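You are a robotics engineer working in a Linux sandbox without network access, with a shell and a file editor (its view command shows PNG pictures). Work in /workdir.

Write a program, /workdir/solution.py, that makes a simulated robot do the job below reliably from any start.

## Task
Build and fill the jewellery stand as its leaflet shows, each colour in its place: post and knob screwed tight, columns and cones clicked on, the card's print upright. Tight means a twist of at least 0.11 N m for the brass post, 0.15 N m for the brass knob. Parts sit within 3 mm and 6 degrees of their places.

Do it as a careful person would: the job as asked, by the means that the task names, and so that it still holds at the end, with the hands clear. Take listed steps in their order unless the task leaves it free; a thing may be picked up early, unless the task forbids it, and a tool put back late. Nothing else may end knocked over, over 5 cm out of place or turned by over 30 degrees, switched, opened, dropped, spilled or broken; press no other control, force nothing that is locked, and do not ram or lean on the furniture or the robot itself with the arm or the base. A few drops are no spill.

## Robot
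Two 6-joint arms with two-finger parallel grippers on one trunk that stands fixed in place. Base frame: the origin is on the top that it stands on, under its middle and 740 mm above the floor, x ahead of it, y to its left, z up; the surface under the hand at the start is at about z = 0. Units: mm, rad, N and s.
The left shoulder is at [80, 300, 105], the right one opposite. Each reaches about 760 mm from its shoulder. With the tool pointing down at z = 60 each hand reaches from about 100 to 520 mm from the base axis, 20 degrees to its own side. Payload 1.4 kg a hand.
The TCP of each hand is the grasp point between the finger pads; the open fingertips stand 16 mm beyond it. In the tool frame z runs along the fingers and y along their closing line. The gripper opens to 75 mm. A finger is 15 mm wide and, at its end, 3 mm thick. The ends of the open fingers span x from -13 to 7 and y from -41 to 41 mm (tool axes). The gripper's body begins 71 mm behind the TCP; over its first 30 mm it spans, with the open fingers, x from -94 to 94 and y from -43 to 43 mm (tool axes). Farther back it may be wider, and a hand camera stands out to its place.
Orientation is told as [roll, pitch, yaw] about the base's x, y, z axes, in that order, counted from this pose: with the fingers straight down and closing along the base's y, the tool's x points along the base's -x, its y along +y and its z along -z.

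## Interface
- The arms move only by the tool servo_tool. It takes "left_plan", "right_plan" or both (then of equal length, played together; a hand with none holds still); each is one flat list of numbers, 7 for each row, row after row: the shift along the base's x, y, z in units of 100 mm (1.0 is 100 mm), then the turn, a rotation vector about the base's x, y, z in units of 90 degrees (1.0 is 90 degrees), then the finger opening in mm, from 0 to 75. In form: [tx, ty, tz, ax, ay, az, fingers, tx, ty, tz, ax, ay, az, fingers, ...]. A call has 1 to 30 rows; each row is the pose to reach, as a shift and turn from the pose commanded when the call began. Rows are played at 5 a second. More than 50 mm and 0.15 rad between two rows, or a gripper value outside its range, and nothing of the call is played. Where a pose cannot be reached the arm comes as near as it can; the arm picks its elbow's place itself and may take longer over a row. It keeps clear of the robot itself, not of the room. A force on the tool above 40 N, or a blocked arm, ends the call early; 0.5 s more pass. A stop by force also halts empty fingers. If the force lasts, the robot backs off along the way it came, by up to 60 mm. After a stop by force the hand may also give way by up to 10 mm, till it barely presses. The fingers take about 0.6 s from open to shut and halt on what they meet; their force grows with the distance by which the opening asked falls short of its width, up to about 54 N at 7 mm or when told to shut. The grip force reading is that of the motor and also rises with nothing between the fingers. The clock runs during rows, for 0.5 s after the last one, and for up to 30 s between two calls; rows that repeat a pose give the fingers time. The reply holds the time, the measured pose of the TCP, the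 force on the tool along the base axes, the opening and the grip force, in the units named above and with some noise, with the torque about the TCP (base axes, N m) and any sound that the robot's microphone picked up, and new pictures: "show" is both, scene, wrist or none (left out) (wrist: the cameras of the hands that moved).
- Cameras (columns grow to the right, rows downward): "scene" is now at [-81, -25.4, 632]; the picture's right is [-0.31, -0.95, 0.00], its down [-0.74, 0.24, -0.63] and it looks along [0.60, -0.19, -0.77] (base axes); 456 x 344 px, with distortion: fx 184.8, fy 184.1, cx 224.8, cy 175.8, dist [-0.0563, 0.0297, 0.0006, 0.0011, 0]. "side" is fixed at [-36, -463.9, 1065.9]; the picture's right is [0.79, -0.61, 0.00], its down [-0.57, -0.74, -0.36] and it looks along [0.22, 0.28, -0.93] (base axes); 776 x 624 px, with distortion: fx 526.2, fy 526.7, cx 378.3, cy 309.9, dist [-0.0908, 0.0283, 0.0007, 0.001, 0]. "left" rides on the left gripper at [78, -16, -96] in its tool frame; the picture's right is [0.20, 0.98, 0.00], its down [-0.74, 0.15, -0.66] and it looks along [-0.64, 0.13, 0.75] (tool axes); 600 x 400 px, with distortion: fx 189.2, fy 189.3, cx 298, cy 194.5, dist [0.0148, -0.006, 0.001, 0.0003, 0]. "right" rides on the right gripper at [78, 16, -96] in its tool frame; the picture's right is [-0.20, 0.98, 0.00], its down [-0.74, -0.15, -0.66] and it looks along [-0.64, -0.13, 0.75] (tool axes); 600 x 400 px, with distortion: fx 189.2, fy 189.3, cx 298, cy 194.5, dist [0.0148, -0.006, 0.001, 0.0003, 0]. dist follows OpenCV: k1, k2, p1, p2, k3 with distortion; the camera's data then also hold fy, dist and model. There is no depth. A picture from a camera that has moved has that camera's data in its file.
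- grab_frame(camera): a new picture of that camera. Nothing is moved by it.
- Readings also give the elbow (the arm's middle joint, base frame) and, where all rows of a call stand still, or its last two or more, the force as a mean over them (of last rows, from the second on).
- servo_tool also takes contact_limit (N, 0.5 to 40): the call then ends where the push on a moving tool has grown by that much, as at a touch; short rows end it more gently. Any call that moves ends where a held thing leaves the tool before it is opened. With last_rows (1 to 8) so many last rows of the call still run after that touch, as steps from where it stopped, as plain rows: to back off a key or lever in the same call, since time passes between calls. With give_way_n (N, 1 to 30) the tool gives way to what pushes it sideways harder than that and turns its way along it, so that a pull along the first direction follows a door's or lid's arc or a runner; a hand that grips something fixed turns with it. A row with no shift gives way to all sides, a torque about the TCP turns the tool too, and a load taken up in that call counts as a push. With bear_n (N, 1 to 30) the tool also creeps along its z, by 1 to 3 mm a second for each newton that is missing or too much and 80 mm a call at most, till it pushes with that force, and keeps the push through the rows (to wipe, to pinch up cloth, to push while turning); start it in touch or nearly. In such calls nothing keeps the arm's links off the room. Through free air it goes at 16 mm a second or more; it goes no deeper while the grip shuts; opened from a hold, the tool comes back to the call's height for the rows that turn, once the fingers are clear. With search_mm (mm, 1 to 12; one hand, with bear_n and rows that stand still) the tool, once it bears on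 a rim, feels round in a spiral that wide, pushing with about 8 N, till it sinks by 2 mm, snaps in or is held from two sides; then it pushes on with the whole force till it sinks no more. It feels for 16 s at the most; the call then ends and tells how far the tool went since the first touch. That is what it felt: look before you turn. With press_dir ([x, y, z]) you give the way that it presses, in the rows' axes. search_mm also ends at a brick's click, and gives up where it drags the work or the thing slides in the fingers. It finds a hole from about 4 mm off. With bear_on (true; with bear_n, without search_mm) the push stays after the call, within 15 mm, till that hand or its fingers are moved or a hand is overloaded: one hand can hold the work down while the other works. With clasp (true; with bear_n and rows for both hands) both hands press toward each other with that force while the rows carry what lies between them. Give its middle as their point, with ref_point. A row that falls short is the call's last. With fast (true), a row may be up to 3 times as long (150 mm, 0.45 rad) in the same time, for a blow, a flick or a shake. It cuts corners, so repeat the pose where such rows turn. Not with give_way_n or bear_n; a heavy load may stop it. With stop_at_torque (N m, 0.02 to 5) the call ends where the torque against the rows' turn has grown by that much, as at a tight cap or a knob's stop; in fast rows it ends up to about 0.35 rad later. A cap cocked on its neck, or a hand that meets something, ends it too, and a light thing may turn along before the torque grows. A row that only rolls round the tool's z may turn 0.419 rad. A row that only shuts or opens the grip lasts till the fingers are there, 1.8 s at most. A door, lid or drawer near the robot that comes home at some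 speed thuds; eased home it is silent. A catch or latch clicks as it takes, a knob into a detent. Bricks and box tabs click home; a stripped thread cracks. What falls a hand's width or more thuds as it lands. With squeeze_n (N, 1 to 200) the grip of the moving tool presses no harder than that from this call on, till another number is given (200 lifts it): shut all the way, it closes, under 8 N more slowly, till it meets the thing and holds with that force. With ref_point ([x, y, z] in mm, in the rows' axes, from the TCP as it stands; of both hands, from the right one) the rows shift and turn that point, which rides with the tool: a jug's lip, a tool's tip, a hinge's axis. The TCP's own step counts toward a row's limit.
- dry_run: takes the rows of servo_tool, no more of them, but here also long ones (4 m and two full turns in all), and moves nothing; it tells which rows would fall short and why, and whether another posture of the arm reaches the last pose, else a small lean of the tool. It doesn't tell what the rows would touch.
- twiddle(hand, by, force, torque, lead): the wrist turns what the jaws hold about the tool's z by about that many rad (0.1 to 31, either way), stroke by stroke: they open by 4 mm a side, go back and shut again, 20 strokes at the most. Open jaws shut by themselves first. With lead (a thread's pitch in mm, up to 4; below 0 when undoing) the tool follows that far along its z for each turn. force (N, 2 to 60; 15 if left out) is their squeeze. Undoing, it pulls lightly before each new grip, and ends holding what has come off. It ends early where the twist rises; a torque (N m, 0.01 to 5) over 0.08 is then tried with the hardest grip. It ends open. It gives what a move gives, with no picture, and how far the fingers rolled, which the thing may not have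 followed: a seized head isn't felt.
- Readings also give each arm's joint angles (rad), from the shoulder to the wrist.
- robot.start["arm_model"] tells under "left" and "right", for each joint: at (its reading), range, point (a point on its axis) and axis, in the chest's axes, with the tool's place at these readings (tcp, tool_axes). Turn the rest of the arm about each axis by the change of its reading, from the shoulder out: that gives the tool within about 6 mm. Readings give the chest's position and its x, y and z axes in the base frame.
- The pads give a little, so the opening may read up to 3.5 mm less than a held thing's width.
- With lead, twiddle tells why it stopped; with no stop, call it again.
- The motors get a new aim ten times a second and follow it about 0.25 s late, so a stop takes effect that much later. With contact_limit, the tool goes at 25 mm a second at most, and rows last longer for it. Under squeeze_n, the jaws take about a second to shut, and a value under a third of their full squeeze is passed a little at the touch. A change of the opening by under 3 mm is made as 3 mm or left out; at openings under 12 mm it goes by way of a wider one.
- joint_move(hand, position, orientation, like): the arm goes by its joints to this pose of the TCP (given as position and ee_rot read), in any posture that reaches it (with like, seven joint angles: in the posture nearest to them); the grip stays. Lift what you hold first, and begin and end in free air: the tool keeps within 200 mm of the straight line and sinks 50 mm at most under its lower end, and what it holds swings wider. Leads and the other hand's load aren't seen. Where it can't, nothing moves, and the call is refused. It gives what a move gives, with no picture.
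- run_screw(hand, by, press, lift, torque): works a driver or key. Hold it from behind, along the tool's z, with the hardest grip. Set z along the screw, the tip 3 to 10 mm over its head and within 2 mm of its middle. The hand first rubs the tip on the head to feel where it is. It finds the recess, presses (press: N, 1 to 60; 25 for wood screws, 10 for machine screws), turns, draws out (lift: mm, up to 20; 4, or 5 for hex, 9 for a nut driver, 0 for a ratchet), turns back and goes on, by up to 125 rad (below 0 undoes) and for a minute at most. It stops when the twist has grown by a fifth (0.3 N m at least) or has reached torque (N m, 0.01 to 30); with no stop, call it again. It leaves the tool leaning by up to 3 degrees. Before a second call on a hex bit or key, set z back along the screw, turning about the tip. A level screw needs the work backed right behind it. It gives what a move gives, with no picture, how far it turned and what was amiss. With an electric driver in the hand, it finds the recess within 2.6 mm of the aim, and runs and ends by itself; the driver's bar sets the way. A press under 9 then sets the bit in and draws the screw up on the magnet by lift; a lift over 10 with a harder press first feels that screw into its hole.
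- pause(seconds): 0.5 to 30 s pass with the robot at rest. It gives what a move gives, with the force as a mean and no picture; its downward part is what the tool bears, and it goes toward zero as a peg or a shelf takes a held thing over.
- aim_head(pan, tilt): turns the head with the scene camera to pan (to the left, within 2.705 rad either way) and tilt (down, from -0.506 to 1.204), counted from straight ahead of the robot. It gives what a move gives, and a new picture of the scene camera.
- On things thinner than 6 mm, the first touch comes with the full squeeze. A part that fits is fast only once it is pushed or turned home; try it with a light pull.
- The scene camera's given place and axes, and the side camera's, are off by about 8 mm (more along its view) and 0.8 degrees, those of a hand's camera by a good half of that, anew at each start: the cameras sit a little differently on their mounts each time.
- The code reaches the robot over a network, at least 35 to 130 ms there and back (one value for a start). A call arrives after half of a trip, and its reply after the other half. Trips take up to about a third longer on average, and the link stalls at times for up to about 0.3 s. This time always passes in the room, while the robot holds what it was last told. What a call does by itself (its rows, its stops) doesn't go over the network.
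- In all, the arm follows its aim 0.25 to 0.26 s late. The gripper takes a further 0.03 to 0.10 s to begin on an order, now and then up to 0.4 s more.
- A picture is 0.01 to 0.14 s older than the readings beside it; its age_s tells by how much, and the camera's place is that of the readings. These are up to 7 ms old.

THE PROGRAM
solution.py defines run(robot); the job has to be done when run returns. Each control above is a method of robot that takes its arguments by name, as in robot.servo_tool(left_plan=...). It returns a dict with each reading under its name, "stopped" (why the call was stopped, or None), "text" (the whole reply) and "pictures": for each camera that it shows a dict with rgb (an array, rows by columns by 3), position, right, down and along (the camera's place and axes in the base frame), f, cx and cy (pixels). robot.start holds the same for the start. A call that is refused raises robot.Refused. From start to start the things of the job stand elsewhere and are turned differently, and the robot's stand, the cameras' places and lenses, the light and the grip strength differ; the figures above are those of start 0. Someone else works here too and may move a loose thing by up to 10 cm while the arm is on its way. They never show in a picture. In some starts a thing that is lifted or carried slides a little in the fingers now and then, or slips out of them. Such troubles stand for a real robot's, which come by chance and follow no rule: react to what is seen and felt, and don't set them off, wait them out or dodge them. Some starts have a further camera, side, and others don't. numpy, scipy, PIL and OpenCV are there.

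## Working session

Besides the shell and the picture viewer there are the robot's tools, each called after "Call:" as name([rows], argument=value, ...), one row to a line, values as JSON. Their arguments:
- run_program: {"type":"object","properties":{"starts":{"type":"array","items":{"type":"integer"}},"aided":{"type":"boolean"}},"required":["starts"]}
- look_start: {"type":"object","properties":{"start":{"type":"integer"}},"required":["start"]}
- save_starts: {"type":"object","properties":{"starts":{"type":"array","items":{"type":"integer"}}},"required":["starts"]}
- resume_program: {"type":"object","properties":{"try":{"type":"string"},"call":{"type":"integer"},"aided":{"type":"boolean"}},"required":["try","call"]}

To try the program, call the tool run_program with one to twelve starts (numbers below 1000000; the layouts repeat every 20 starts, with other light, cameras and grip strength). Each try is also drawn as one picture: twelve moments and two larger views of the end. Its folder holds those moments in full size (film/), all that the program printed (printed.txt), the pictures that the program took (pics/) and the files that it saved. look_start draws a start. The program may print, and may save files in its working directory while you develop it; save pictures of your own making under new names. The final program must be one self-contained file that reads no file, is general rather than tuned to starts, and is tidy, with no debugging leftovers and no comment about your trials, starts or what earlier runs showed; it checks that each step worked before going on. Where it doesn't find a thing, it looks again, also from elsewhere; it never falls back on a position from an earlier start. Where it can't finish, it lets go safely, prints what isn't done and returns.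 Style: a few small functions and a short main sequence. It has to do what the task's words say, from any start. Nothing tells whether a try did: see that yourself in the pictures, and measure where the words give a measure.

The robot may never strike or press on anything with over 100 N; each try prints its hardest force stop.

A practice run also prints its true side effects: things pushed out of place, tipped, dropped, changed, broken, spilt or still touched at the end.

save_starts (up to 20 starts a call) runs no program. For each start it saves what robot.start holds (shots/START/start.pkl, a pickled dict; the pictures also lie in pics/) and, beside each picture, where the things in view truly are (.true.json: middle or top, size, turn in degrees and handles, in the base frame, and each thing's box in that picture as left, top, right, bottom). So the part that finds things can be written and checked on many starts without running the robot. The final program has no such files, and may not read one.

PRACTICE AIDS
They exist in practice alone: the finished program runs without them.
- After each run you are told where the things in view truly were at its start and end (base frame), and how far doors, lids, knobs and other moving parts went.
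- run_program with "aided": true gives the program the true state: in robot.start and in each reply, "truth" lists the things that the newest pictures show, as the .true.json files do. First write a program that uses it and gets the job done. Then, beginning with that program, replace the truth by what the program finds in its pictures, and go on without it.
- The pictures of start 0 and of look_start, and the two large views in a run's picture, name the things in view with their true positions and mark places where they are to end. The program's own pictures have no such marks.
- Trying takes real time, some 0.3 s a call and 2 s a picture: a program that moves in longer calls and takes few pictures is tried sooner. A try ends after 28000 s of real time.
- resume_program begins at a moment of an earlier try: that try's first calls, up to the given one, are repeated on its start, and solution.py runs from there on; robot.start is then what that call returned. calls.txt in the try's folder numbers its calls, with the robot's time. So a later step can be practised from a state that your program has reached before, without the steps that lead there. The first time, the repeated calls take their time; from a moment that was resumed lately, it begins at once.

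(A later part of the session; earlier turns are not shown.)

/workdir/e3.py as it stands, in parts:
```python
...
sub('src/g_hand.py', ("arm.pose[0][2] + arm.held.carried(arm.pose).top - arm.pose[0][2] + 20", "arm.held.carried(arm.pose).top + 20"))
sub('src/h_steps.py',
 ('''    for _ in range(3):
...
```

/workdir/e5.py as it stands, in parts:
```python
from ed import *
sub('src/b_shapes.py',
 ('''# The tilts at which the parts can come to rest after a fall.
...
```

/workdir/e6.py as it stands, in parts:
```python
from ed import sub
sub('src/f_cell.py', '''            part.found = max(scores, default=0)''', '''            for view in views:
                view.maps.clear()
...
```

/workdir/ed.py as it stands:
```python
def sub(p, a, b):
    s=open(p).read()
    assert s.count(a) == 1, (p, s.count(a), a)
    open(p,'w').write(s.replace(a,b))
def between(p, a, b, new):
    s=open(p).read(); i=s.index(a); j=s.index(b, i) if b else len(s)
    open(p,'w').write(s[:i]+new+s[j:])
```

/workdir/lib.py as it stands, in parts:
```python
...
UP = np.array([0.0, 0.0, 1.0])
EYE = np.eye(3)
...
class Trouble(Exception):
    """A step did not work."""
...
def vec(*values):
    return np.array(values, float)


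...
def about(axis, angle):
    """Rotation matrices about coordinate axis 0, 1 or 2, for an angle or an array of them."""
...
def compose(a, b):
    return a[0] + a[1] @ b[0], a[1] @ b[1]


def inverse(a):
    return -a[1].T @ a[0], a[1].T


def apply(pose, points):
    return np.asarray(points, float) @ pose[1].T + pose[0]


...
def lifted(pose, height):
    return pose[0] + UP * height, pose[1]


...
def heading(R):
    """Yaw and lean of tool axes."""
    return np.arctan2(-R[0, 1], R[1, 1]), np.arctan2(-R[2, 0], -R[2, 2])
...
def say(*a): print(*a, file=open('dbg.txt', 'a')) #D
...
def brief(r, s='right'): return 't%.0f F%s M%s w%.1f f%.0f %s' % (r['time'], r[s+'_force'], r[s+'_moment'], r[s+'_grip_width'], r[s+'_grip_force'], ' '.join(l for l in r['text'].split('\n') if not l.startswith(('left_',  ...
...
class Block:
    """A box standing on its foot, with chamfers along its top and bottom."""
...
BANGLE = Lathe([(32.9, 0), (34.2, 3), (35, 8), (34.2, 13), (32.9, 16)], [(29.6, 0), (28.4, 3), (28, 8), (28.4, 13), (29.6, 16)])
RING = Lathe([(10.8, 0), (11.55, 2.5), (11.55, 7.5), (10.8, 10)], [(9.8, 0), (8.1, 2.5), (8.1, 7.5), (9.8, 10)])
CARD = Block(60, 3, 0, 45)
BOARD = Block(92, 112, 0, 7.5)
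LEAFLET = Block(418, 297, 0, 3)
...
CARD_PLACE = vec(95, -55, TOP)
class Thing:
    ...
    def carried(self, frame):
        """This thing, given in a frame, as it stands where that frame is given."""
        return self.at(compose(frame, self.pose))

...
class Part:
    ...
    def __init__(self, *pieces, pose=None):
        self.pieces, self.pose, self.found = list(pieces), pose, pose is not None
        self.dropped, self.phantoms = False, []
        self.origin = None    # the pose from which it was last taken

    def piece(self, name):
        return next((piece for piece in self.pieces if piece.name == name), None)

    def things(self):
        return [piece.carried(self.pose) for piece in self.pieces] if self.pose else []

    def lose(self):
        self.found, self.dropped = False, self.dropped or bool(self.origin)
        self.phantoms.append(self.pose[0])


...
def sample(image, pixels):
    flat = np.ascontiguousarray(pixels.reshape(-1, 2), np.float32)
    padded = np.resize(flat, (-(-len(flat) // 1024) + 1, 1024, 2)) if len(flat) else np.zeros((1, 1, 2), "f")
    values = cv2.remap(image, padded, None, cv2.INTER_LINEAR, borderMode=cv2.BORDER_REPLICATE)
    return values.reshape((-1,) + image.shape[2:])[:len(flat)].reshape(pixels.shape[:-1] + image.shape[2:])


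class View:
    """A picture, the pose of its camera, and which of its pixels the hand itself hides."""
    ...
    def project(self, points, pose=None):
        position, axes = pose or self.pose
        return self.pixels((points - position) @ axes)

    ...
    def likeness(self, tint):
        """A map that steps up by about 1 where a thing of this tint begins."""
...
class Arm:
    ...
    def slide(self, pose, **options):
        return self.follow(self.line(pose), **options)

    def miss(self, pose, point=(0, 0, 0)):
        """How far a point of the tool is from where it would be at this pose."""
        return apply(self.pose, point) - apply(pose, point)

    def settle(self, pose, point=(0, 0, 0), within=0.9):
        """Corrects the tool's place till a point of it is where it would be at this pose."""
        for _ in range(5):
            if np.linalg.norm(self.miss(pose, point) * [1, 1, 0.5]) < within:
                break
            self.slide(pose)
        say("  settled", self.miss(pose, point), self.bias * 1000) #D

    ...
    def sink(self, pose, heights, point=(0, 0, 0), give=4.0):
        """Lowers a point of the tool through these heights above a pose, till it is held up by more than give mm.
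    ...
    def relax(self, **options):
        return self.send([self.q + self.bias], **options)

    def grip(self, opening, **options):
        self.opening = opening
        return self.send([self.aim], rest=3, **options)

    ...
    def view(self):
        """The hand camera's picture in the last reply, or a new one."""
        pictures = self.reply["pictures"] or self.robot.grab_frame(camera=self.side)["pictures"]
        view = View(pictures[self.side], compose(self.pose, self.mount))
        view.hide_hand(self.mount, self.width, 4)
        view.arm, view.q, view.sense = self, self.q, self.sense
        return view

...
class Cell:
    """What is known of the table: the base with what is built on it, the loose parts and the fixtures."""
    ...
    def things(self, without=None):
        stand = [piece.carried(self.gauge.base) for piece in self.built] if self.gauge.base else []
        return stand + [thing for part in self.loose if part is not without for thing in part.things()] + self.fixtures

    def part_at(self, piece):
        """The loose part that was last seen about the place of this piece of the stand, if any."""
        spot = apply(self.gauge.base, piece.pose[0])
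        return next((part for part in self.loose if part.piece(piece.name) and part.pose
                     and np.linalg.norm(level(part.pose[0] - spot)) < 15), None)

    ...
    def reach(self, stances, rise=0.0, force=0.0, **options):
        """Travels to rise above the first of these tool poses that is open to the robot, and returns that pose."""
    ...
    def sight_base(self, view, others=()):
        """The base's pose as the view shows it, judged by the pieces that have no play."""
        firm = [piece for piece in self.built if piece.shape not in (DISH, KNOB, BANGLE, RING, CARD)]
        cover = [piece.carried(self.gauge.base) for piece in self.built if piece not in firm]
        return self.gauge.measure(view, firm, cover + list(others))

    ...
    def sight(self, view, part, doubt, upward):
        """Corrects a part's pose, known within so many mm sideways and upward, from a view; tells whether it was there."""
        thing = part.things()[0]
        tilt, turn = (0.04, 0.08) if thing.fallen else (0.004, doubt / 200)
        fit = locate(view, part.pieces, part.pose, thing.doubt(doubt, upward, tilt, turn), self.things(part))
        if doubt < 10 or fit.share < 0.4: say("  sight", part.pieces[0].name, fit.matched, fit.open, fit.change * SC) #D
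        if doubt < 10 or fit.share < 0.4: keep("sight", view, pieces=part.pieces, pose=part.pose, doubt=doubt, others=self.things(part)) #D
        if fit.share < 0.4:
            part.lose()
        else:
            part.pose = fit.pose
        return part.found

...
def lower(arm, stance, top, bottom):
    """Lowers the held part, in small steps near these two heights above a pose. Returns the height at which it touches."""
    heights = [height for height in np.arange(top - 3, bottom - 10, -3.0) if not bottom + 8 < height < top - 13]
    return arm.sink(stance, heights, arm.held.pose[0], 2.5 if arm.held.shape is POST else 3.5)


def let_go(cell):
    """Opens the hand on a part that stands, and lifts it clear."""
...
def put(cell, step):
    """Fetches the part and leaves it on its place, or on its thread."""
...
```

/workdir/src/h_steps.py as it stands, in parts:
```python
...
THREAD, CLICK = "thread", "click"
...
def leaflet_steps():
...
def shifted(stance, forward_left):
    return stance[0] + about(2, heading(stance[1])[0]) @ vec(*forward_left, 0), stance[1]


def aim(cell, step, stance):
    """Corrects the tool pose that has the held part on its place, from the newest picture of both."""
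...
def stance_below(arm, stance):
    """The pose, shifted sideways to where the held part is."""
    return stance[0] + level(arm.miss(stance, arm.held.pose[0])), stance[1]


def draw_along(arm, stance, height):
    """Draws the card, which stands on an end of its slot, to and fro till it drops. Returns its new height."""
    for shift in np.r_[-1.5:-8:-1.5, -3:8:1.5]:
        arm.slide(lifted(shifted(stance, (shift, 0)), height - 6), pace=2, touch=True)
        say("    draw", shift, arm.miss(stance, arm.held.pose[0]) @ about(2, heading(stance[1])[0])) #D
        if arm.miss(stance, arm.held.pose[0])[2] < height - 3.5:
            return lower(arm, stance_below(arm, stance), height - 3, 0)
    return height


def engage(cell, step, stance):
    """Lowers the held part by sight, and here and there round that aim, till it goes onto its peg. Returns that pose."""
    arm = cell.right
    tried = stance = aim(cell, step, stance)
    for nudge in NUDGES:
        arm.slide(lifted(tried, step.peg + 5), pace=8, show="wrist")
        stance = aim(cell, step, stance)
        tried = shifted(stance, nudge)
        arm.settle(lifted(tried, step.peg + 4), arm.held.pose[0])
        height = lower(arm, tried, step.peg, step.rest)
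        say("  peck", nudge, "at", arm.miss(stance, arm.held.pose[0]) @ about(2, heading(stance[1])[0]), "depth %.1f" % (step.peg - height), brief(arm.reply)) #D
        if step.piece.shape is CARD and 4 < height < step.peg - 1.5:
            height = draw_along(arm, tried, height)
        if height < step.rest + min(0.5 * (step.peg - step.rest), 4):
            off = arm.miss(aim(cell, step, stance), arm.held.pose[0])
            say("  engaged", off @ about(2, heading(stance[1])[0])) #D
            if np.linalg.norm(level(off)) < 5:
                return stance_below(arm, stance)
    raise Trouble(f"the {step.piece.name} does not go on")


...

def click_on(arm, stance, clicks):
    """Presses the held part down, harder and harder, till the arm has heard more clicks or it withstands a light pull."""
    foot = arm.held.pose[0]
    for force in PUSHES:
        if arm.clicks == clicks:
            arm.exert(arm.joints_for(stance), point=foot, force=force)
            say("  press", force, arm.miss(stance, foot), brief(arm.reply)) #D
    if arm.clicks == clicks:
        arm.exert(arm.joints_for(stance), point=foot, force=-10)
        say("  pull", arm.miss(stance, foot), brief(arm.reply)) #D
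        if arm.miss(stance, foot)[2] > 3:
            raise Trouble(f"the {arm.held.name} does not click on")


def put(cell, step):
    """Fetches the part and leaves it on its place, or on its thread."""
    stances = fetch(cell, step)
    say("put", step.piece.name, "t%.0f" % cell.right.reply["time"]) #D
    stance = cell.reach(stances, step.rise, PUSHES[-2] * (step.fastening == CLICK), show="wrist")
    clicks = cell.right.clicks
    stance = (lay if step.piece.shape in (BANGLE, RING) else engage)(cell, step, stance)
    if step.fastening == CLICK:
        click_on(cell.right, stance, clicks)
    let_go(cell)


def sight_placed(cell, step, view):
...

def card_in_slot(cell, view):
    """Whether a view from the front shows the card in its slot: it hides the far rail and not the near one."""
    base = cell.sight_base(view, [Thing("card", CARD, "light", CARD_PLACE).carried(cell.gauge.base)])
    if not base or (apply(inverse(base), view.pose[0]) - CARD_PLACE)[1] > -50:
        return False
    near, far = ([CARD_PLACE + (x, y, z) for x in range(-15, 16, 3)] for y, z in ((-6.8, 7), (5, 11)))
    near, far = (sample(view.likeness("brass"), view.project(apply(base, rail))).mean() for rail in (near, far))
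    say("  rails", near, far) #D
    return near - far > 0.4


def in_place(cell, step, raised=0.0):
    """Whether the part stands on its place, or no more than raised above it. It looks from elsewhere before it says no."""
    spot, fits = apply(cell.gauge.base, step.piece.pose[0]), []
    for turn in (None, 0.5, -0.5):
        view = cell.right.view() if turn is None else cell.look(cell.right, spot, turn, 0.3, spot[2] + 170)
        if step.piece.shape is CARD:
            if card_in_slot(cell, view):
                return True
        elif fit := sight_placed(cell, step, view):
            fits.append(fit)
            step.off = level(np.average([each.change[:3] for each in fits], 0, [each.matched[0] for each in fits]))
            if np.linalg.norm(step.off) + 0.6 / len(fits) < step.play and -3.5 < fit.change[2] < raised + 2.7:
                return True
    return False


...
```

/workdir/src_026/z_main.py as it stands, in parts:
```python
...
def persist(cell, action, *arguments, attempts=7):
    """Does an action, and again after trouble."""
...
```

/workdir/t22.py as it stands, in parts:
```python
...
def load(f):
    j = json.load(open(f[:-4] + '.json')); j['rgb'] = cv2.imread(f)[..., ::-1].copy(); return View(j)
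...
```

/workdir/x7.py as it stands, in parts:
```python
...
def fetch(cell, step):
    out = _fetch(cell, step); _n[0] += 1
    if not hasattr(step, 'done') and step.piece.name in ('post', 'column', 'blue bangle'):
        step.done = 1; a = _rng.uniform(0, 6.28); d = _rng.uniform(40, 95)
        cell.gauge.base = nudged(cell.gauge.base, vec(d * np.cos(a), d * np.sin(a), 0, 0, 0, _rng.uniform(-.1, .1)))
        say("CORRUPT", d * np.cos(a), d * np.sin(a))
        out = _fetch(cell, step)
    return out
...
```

View /workdir/v/m.png

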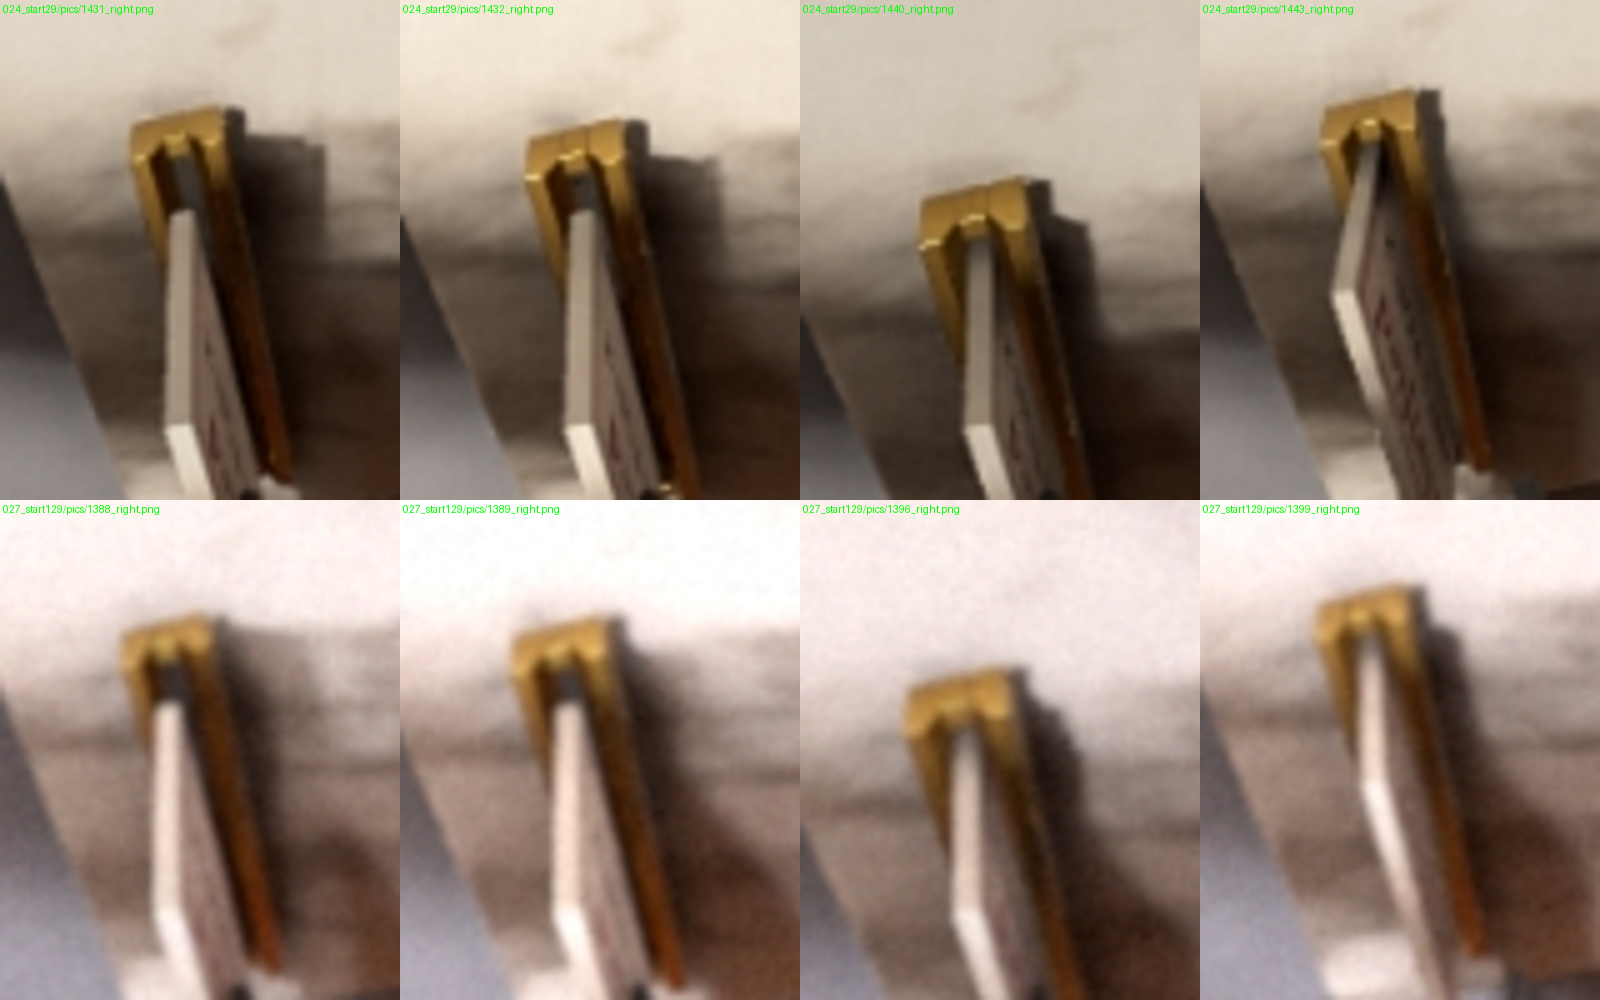

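```bash
cd /workdir && cat > e1.py <<'E'
from ed import *
H='src/h_steps.py'
between(H, 'def draw_along(', 'def engage(', '')
sub(H, '''        if step.piece.shape is CARD and 4 < height < step.peg - 1.5:
            height = draw_along(arm, tried, height)
''', '')
sub(H, '''def click_on(arm''', '''def slot_in(cell, step, stance):
    """Dips the held card's far corner into the slot, draws it against the slot's end, and there levels and lowers it."""
    arm, dip = cell.right, about(1, 0.12)
    stance = aim(cell, step, stance)
    for sideways in (0, 0, 1.5, -1.5, 0, 3, -3):
        arm.slide(lifted(stance, step.peg + 8), pace=8, show="wrist")
        stance, foot = aim(cell, step, stance), arm.held.pose[0]
        dipped = shifted(compose(stance, (foot - dip @ foot, dip)), (-5, sideways))
        arm.settle(lifted(dipped, step.peg + 7), foot)
        height = arm.sink(dipped, (15, 12, 9, 6), foot)
        say("  dipped", arm.miss(stance, foot) @ about(2, heading(stance[1])[0]), brief(arm.reply)) #D
        if height < 10:
            arm.slide(lifted(shifted(dipped, (11, -sideways)), 6), pace=3, touch=True)
            say("  drawn", arm.miss(stance, foot) @ about(2, heading(stance[1])[0]), brief(arm.reply)) #D
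            arm.slide(lifted(shifted(stance, (6, 0)), 2), pace=3, touch=True)
            say("  levelled", arm.miss(stance, foot) @ about(2, heading(stance[1])[0]), brief(arm.reply)) #D
            height = lower(arm, shifted(stance_below(arm, stance), (-1, 0)), 5, 0)
            say("  slotted", arm.miss(stance, foot) @ about(2, heading(stance[1])[0]), brief(arm.reply)) #D
        if height < 1.8:
            arm.relax()
            return arm.grip(6)    # the loose fingers steady it
    raise Trouble("the card does not go into its slot")


def click_on(arm''')
sub(H, '''    stance = (lay if step.piece.shape in (BANGLE, RING) else engage)(cell, step, stance)
    if step.fastening == CLICK:
        click_on(cell.right, stance, clicks)
''', '''    if step.fastening == CLICK:
        click_on(cell.right, engage(cell, step, stance), clicks)
    else:
        {BANGLE: lay, RING: lay, CARD: slot_in}.get(step.piece.shape, engage)(cell, step, stance)
''')
between(H, 'def card_in_slot(', 'def in_place(', '''def read_print(view, pose):
    """How much the lines slant on a card that stands about at this pose, and how high its red title appears."""
    slant, z, x = np.meshgrid(np.arange(-0.2, 0.21, 0.01), np.arange(14, 48, 0.5), np.arange(-24, 25), indexing="ij")
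    face = apply(pose, np.stack([x, 0 * x - 1.5, z + slant * x], -1))
    lines = np.log(sample(view.rgb, view.project(face)) + 10).mean(2)
    best = np.diff(lines[..., 1]).std(1).argmax()
    redness = lines[best] @ vec(1, -1.4, 0.4)
    return slant[best, 0, 0], z[0, np.convolve(redness - redness.min(), np.ones(13), "same").argmax(), 0]


def card_in_slot(cell, step, view):
    """Whether a view from the front shows the card between the slot's rails, with its print level and upright."""
    base = cell.sight_base(view, [step.piece.carried(cell.gauge.base)])
    if not base or (apply(inverse(base), view.pose[0]) - CARD_PLACE)[1] > -50:
        return False
    near, far = ([CARD_PLACE + (x, y, z) for x in range(-15, 16, 3)] for y, z in ((-6.8, 7), (5, 11)))
    near, far = (sample(view.likeness("brass"), view.project(apply(base, rail))).mean() for rail in (near, far))
    slant, title = read_print(view, compose(base, step.piece.pose))
    say("  rails", near, far, "slant %.2f" % slant, "title", title) #D
    if near - far < 0.4:
        return False
    cell.part_at(step.piece).pin(compose(base, (CARD_PLACE + UP * 30 * abs(slant), about(1, -slant))))
    return abs(slant) < 0.06 and abs(title - CARD_TITLE) < 2.6


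''')
sub(H, 'if card_in_slot(cell, view):', 'if card_in_slot(cell, step, view):')
B='src/b_shapes.py'
sub(B, '''CARD = Block(60, 3, 0, 45)
''', '''CARD, CARD_TITLE = Block(60, 3, 0, 45), 35.0    # and how high its title is printed
''')
sub(B, '''        self.dropped, self.phantoms = False, []
''', '''        self.dropped, self.pinned, self.phantoms = False, False, []
''')
sub(B, '''    def lose(self):
        self.found, self.dropped = False, self.dropped or bool(self.origin)
''', '''    def pin(self, pose):
        """Notes a pose that is known from what holds the part, so that its outline need not be seen."""
        self.pose, self.found, self.dropped, self.pinned = pose, True, False, True

    def lose(self):
        self.found, self.dropped, self.pinned = False, self.dropped or bool(self.origin), False
''')
sub('src/f_cell.py', '''        thing = part.things()[0]
        tilt, turn = (0.04''', '''        if part.pinned:
            return True
        thing = part.things()[0]
        tilt, turn = (0.04''')
E
python3 e1.py && ./build.sh && python3 - <<'E'
import pickle
from lib import *
for name,pic,pose,base in pickle.load(open('cardviews.pkl','rb')):
    print(name[-3:],'%.2f %.1f'%read_print(View(pic,pose),compose(base,(CARD_PLACE,EYE))),end=' | ')
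E
```

```text
t13 -0.01 34.5 | t20 0.00 34.5 | t21 0.00 34.0 | t22 -0.01 34.5 | t23 0.00 34.5 | t26 0.01 34.5 | t27 0.00 34.5 | t29 -0.01 30.5 | t30 0.01 34.0 | t32 -0.01 34.5 | 102 -0.01 34.0 | 104 0.00 34.5 | 108 -0.02 34.5 | 110 -0.01 34.5 | 111 0.00 34.5 | 114 -0.01 34.5 | 115 -0.01 34.5 | 116 0.00 35.0 | 118 0.00 34.5 | 119 0.02 36.0 | 120 0.00 34.5 | 121 0.00 34.5 | 122 0.00 34.5 | 123 -0.01 34.5 | 124 0.00 34.0 | 125 0.00 34.5 | 126 -0.01 34.5 | 127 -0.15 38.0 | 129 0.00 34.5 | 137 0.00 34.5 | 
```

```bash
cd /workdir && sed -i 's/Block(60, 3, 0, 45), 35.0/Block(60, 3, 0, 45), 34.5/' src/b_shapes.py && cat > x13.py <<'E'


def card_truth(cell):
    T = {t["name"]: t for t in cell.right.reply.get("truth", [])}
    c, b = T.get("price card"), T.get("marble base")
    if not (c and b): return list(T)
    return about(2, -np.radians(b["yaw"])) @ (np.array(c["centre"]) - b["centre"]), c["tilt"], c["foot_top_z"]


def bad_put(cell, step, side):
    stance = cell.reach(fetch(cell, step), step.rise, show="wrist")
    arm = cell.right
    stance = shifted(aim(cell, step, stance), (side, 0))
    arm.settle(lifted(stance, 15), arm.held.pose[0])
    say("bad", lower(arm, stance, 11, 0))
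    let_go(cell)


def once(cell, step, k):
    if k in (2, 5):
        bad_put(cell, step, 4.5 if k == 2 else -4.5)
    else:
        put(cell, step)
    ok = in_place(cell, step)
    say("RESULT", k, ok, card_truth(cell))


def run(robot):
    cell, steps = Cell(robot), leaflet_steps()
    persist(cell, Cell.survey, attempts=3)
    for k in range(8):
        persist(cell, once, steps[-1], k, attempts=3)
    persist(cell, finish, attempts=3)
E
cat src/z_main.py x13.py > x7.py && ./build.sh x7.py
```

```text
(no output)
```

Call:
run_program(starts=[40,41,42,47,57,53], aided=true)

```text
start 40: the program crashed; ended at 616 s after 423 calls; force stops 0; side effects: jw card is still touched; picture: runs/029_start40/film.png
truly, at the start (base frame, mm): marble base middle [284.0, -228.0, 19.0], turned -83.0 degrees; red bangle middle [440.0, -31.0, 8.0], turned -179.0 degrees; yellow bangle middle [246.0, -14.0, 8.0], turned 174.0 degrees; green bangle middle [348.0, 115.0, 8.0], turned -167.0 degrees; blue bangle middle [155.0, 117.0, 8.0], turned 171.0 degrees; white bangle middle [536.0, 25.0, 8.0], turned 177.0 degrees; purple bangle middle [351.0, 21.0, 8.0], turned 177.0 degrees; gold ring middle [272.0, 124.0, 5.0], turned 162.0 degrees; pink ring middle [446.0, 106.0, 5.0], turned 150.0 degrees; teal ring middle [152.0, 208.0, 5.0], turned -168.0 degrees; trinket dish middle [305.0, -525.0, 8.0], turned -170.0 degrees; price card middle [164.0, -647.0, 31.0], turned -117.0 degrees; bangle column middle [446.0, -439.0, 41.0], turned -54.0 degrees; bangle column middle [391.0, -604.0, 41.0], turned -88.0 degrees; ring cone middle [155.0, -427.0, 22.0], turned -103.0 degrees; ring cone middle [311.0, -429.0, 22.0], turned -114.0 degrees
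truly, at the end (base frame, mm): marble base middle [284.0, -228.0, 19.0], turned -83.0 degrees; red bangle middle [440.0, -31.0, 8.0], turned -179.0 degrees; yellow bangle middle [246.0, -14.0, 8.0], turned 174.0 degrees; green bangle middle [348.0, 115.0, 8.0], turned -167.0 degrees; blue bangle middle [155.0, 117.0, 8.0], turned 171.0 degrees; white bangle middle [536.0, 25.0, 8.0], turned 177.0 degrees; purple bangle middle [351.0, 21.0, 8.0], turned 177.0 degrees; gold ring middle [272.0, 124.0, 5.0], turned 162.0 degrees; pink ring middle [446.0, 106.0, 5.0], turned 150.0 degrees; teal ring middle [152.0, 208.0, 5.0], turned -168.0 degrees; trinket dish middle [305.0, -525.0, 8.0], turned -170.0 degrees; price card middle [242.0, -331.0, 43.0], turned -82.0 degrees; bangle column middle [446.0, -439.0, 41.0], turned -54.0 degrees; bangle column middle [391.0, -604.0, 41.0], turned -88.0 degrees; ring cone middle [155.0, -427.0, 22.0], turned -103.0 degrees; ring cone middle [311.0, -429.0, 22.0], turned -114.0 degrees
Traceback (most recent call last):
  File "solution.py", line 1966, in run
    persist(cell, once, steps[-1], k, attempts=3)
    ~~~~~~~^^^^^^^^^^^^^^^^^^^^^^^^^^^^^^^^^^^^^^
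  File "solution.py", line 1912, in persist
    raise Trouble(reason)
<run_path>.Trouble: the card does not go into its slot

start 41: the program crashed; ended at 518 s after 383 calls; force stops 0; side effects: jw card is still touched; picture: runs/029_start41/film.png
truly, at the start (base frame, mm): marble base middle [306.0, -234.0, 19.0], turned -99.0 degrees; red bangle middle [435.0, 6.0, 8.0], turned 177.0 degrees; yellow bangle middle [249.0, 8.0, 8.0], turned -176.0 degrees; green bangle middle [351.0, 113.0, 8.0], turned -170.0 degrees; blue bangle middle [251.0, 119.0, 8.0], turned 172.0 degrees; white bangle middle [454.0, 155.0, 8.0], turned -179.0 degrees; purple bangle middle [345.0, 7.0, 8.0], turned -179.0 degrees; gold ring middle [270.0, 233.0, 5.0], turned 166.0 degrees; pink ring middle [491.0, 81.0, 5.0], turned -177.0 degrees; teal ring middle [127.0, 72.0, 5.0], turned -167.0 degrees; trinket dish middle [352.0, -512.0, 8.0], turned -158.0 degrees; price card middle [364.0, -662.0, 31.0], turned -85.0 degrees; bangle column middle [447.0, -445.0, 41.0], turned -105.0 degrees; bangle column middle [473.0, -536.0, 41.0], turned -85.0 degrees; ring cone middle [166.0, -424.0, 22.0], turned -104.0 degrees; ring cone middle [297.0, -431.0, 22.0], turned -101.0 degrees
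truly, at the end (base frame, mm): marble base middle [306.0, -234.0, 19.0], turned -99.0 degrees; red bangle middle [435.0, 6.0, 8.0], turned 177.0 degrees; yellow bangle middle [249.0, 8.0, 8.0], turned -176.0 degrees; green bangle middle [351.0, 113.0, 8.0], turned -170.0 degrees; blue bangle middle [251.0, 119.0, 8.0], turned 172.0 degrees; white bangle middle [454.0, 155.0, 8.0], turned -179.0 degrees; purple bangle middle [345.0, 7.0, 8.0], turned -179.0 degrees; gold ring middle [270.0, 233.0, 5.0], turned 166.0 degrees; pink ring middle [491.0, 81.0, 5.0], turned -177.0 degrees; teal ring middle [127.0, 72.0, 5.0], turned -167.0 degrees; trinket dish middle [352.0, -512.0, 8.0], turned -158.0 degrees; price card middle [243.0, -318.0, 56.0], turned 81.0 degrees; bangle column middle [447.0, -445.0, 41.0], turned -105.0 degrees; bangle column middle [473.0, -536.0, 41.0], turned -85.0 degrees; ring cone middle [166.0, -424.0, 22.0], turned -104.0 degrees; ring cone middle [297.0, -431.0, 22.0], turned -101.0 degrees
Traceback (most recent call last):
  File "solution.py", line 1966, in run
    persist(cell, once, steps[-1], k, attempts=3)
    ~~~~~~~^^^^^^^^^^^^^^^^^^^^^^^^^^^^^^^^^^^^^^
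  File "solution.py", line 1912, in persist
    raise Trouble(reason)
<run_path>.Trouble: the card does not go into its slot

start 42: the program ran to its end; ended at 448 s after 313 calls; force stops 0; side effects: none; picture: runs/029_start42/film.png
truly, at the start (base frame, mm): marble base middle [328.0, -236.0, 19.0], turned -73.0 degrees; red bangle middle [496.0, 6.0, 8.0], turned 174.0 degrees; yellow bangle middle [207.0, 5.0, 8.0], turned -163.0 degrees; green bangle middle [359.0, 114.0, 8.0], turned -180.0 degrees; blue bangle middle [212.0, 112.0, 8.0], turned 175.0 degrees; white bangle middle [463.0, 116.0, 8.0], turned -159.0 degrees; purple bangle middle [318.0, 5.0, 8.0], turned -166.0 degrees; gold ring middle [297.0, 196.0, 5.0], turned -169.0 degrees; pink ring middle [390.0, 234.0, 5.0], turned -171.0 degrees; teal ring middle [210.0, 230.0, 5.0], turned 180.0 degrees; trinket dish middle [349.0, -510.0, 8.0], turned -162.0 degrees; price card middle [182.0, -661.0, 31.0], turned -53.0 degrees; bangle column middle [438.0, -447.0, 41.0], turned -86.0 degrees; bangle column middle [446.0, -546.0, 41.0], turned -116.0 degrees; ring cone middle [218.0, -448.0, 22.0], turned -101.0 degrees; ring cone middle [305.0, -435.0, 22.0], turned -90.0 degrees
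truly, at the end (base frame, mm): marble base middle [328.0, -236.0, 19.0], turned -73.0 degrees; red bangle middle [496.0, 6.0, 8.0], turned 174.0 degrees; yellow bangle middle [207.0, 5.0, 8.0], turned -163.0 degrees; green bangle middle [359.0, 114.0, 8.0], turned -180.0 degrees; blue bangle middle [212.0, 112.0, 8.0], turned 175.0 degrees; white bangle middle [463.0, 116.0, 8.0], turned -159.0 degrees; purple bangle middle [318.0, 5.0, 8.0], turned -166.0 degrees; gold ring middle [297.0, 196.0, 5.0], turned -169.0 degrees; pink ring middle [390.0, 234.0, 5.0], turned -171.0 degrees; teal ring middle [210.0, 230.0, 5.0], turned 180.0 degrees; trinket dish middle [349.0, -510.0, 8.0], turned -162.0 degrees; price card middle [303.0, -343.0, 41.0], turned -73.0 degrees; bangle column middle [438.0, -447.0, 41.0], turned -86.0 degrees; bangle column middle [446.0, -546.0, 41.0], turned -116.0 degrees; ring cone middle [305.0, -435.0, 22.0], turned -90.0 degrees; ring cone middle [375.0, -435.0, 22.0], turned -90.0 degrees

start 47: the program ran to its end; ended at 441 s after 314 calls; force stops 0; side effects: none; picture: runs/029_start47/film.png
truly, at the start (base frame, mm): marble base middle [317.0, -242.0, 19.0], turned -92.0 degrees; red bangle middle [446.0, -14.0, 8.0], turned 178.0 degrees; yellow bangle middle [118.0, -36.0, 8.0], turned 175.0 degrees; green bangle middle [352.0, 95.0, 8.0], turned 177.0 degrees; blue bangle middle [179.0, 84.0, 8.0], turned -169.0 degrees; white bangle middle [448.0, 121.0, 8.0], turned 171.0 degrees; purple bangle middle [311.0, -27.0, 8.0], turned 174.0 degrees; gold ring middle [298.0, 172.0, 5.0], turned 174.0 degrees; pink ring middle [397.0, 232.0, 5.0], turned 152.0 degrees; teal ring middle [140.0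, 184.0, 5.0], turned -149.0 degrees; trinket dish middle [346.0, -504.0, 8.0], turned -178.0 degrees; price card middle [355.0, -627.0, 31.0], turned -117.0 degrees; bangle column middle [445.0, -444.0, 41.0], turned -77.0 degrees; bangle column middle [572.0, -454.0, 41.0], turned -101.0 degrees; ring cone middle [221.0, -446.0, 22.0], turned -53.0 degrees; ring cone middle [195.0, -349.0, 22.0], turned -98.0 degrees
truly, at the end (base frame, mm): marble base middle [317.0, -242.0, 19.0], turned -92.0 degrees; red bangle middle [446.0, -14.0, 8.0], turned 178.0 degrees; yellow bangle middle [118.0, -36.0, 8.0], turned 175.0 degrees; green bangle middle [352.0, 95.0, 8.0], turned 177.0 degrees; blue bangle middle [179.0, 84.0, 8.0], turned -169.0 degrees; white bangle middle [448.0, 121.0, 8.0], turned 171.0 degrees; purple bangle middle [311.0, -27.0, 8.0], turned 174.0 degrees; gold ring middle [298.0, 172.0, 5.0], turned 174.0 degrees; pink ring middle [397.0, 232.0, 5.0], turned 152.0 degrees; teal ring middle [140.0, 184.0, 5.0], turned -149.0 degrees; trinket dish middle [346.0, -504.0, 8.0], turned -178.0 degrees; price card middle [258.0, -333.0, 41.0], turned -92.0 degrees; bangle column middle [445.0, -444.0, 41.0], turned -77.0 degrees; bangle column middle [572.0, -454.0, 41.0], turned -101.0 degrees; ring cone middle [221.0, -446.0, 22.0], turned -53.0 degrees; ring cone middle [195.0, -349.0, 22.0], turned -98.0 degrees

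start 57: the program crashed; ended at 550 s after 413 calls; force stops 0; side effects: jw card is still touched; jw card does not stay where it was left; picture: runs/029_start57/film.png
truly, at the start (base frame, mm): marble base middle [264.0, -248.0, 19.0], turned -95.0 degrees; red bangle middle [447.0, -59.0, 8.0], turned 165.0 degrees; yellow bangle middle [169.0, -6.0, 8.0], turned -156.0 degrees; green bangle middle [339.0, 123.0, 8.0], turned 173.0 degrees; blue bangle middle [225.0, 116.0, 8.0], turned -174.0 degrees; white bangle middle [494.0, 123.0, 8.0], turned 171.0 degrees; purple bangle middle [341.0, -19.0, 8.0], turned 158.0 degrees; gold ring middle [290.0, 233.0, 5.0], turned -164.0 degrees; pink ring middle [409.0, 217.0, 5.0], turned 179.0 degrees; teal ring middle [155.0, 114.0, 5.0], turned -147.0 degrees; trinket dish middle [305.0, -525.0, 8.0], turned -156.0 degrees; price card middle [236.0, -662.0, 31.0], turned -69.0 degrees; bangle column middle [456.0, -391.0, 41.0], turned -121.0 degrees; bangle column middle [422.0, -518.0, 41.0], turned -69.0 degrees; ring cone middle [254.0, -442.0, 22.0], turned -97.0 degrees; ring cone middle [329.0, -438.0, 22.0], turned -90.0 degrees
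truly, at the end (base frame, mm): marble base middle [264.0, -248.0, 19.0], turned -95.0 degrees; red bangle middle [447.0, -59.0, 8.0], turned 165.0 degrees; yellow bangle middle [169.0, -6.0, 8.0], turned -156.0 degrees; green bangle middle [339.0, 123.0, 8.0], turned 173.0 degrees; blue bangle middle [225.0, 116.0, 8.0], turned -174.0 degrees; white bangle middle [494.0, 123.0, 8.0], turned 171.0 degrees; purple bangle middle [341.0, -19.0, 8.0], turned 158.0 degrees; gold ring middle [290.0, 233.0, 5.0], turned -164.0 degrees; pink ring middle [409.0, 217.0, 5.0], turned 179.0 degrees; teal ring middle [155.0, 114.0, 5.0], turned -147.0 degrees; trinket dish middle [305.0, -525.0, 8.0], turned -156.0 degrees; price card middle [198.0, -337.0, 57.0], turned -95.0 degrees; bangle column middle [456.0, -391.0, 41.0], turned -121.0 degrees; bangle column middle [422.0, -518.0, 41.0], turned -69.0 degrees; ring cone middle [254.0, -442.0, 22.0], turned -97.0 degrees; ring cone middle [329.0, -438.0, 22.0], turned -90.0 degrees
Traceback (most recent call last):
  File "solution.py", line 1966, in run
    persist(cell, once, steps[-1], k, attempts=3)
    ~~~~~~~^^^^^^^^^^^^^^^^^^^^^^^^^^^^^^^^^^^^^^
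  File "solution.py", line 1912, in persist
    raise Trouble(reason)
<run_path>.Trouble: the card does not go into its slot

start 53: the program crashed; ended at 543 s after 378 calls; force stops 0; side effects: jw card is still touched; picture: runs/029_start53/film.png
truly, at the start (base frame, mm): marble base middle [259.0, -238.0, 19.0], turned -81.0 degrees; red bangle middle [449.0, -44.0, 8.0], turned -172.0 degrees; yellow bangle middle [239.0, -9.0, 8.0], turned -171.0 degrees; green bangle middle [347.0, 117.0, 8.0], turned -171.0 degrees; blue bangle middle [133.0, 70.0, 8.0], turned 174.0 degrees; white bangle middle [483.0, 70.0, 8.0], turned 169.0 degrees; purple bangle middle [355.0, -3.0, 8.0], turned 178.0 degrees; gold ring middle [216.0, 126.0, 5.0], turned 169.0 degrees; pink ring middle [419.0, 155.0, 5.0], turned 154.0 degrees; teal ring middle [296.0, 234.0, 5.0], turned -168.0 degrees; trinket dish middle [288.0, -507.0, 8.0], turned -179.0 degrees; price card middle [321.0, -648.0, 31.0], turned -76.0 degrees; bangle column middle [441.0, -365.0, 41.0], turned -110.0 degrees; bangle column middle [463.0, -468.0, 41.0], turned -93.0 degrees; ring cone middle [179.0, -460.0, 22.0], turned -105.0 degrees; ring cone middle [311.0, -433.0, 22.0], turned -100.0 degrees
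truly, at the end (base frame, mm): marble base middle [259.0, -238.0, 19.0], turned -81.0 degrees; red bangle middle [449.0, -44.0, 8.0], turned -172.0 degrees; yellow bangle middle [239.0, -9.0, 8.0], turned -171.0 degrees; green bangle middle [347.0, 117.0, 8.0], turned -171.0 degrees; blue bangle middle [133.0, 70.0, 8.0], turned 174.0 degrees; white bangle middle [483.0, 70.0, 8.0], turned 169.0 degrees; purple bangle middle [355.0, -3.0, 8.0], turned 178.0 degrees; gold ring middle [216.0, 126.0, 5.0], turned 169.0 degrees; pink ring middle [419.0, 155.0, 5.0], turned 154.0 degrees; teal ring middle [296.0, 234.0, 5.0], turned -168.0 degrees; trinket dish middle [288.0, -507.0, 8.0], turned -179.0 degrees; price card middle [216.0, -341.0, 55.0], turned -82.0 degrees; bangle column middle [441.0, -365.0, 41.0], turned -110.0 degrees; bangle column middle [463.0, -468.0, 41.0], turned -93.0 degrees; ring cone middle [179.0, -460.0, 22.0], turned -105.0 degrees; ring cone middle [311.0, -433.0, 22.0], turned -100.0 degrees
Traceback (most recent call last):
  File "solution.py", line 1966, in run
    persist(cell, once, steps[-1], k, attempts=3)
    ~~~~~~~^^^^^^^^^^^^^^^^^^^^^^^^^^^^^^^^^^^^^^
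  File "solution.py", line 1912, in persist
    raise Trouble(reason)
<run_path>.Trouble: the card does not go into its slot
```

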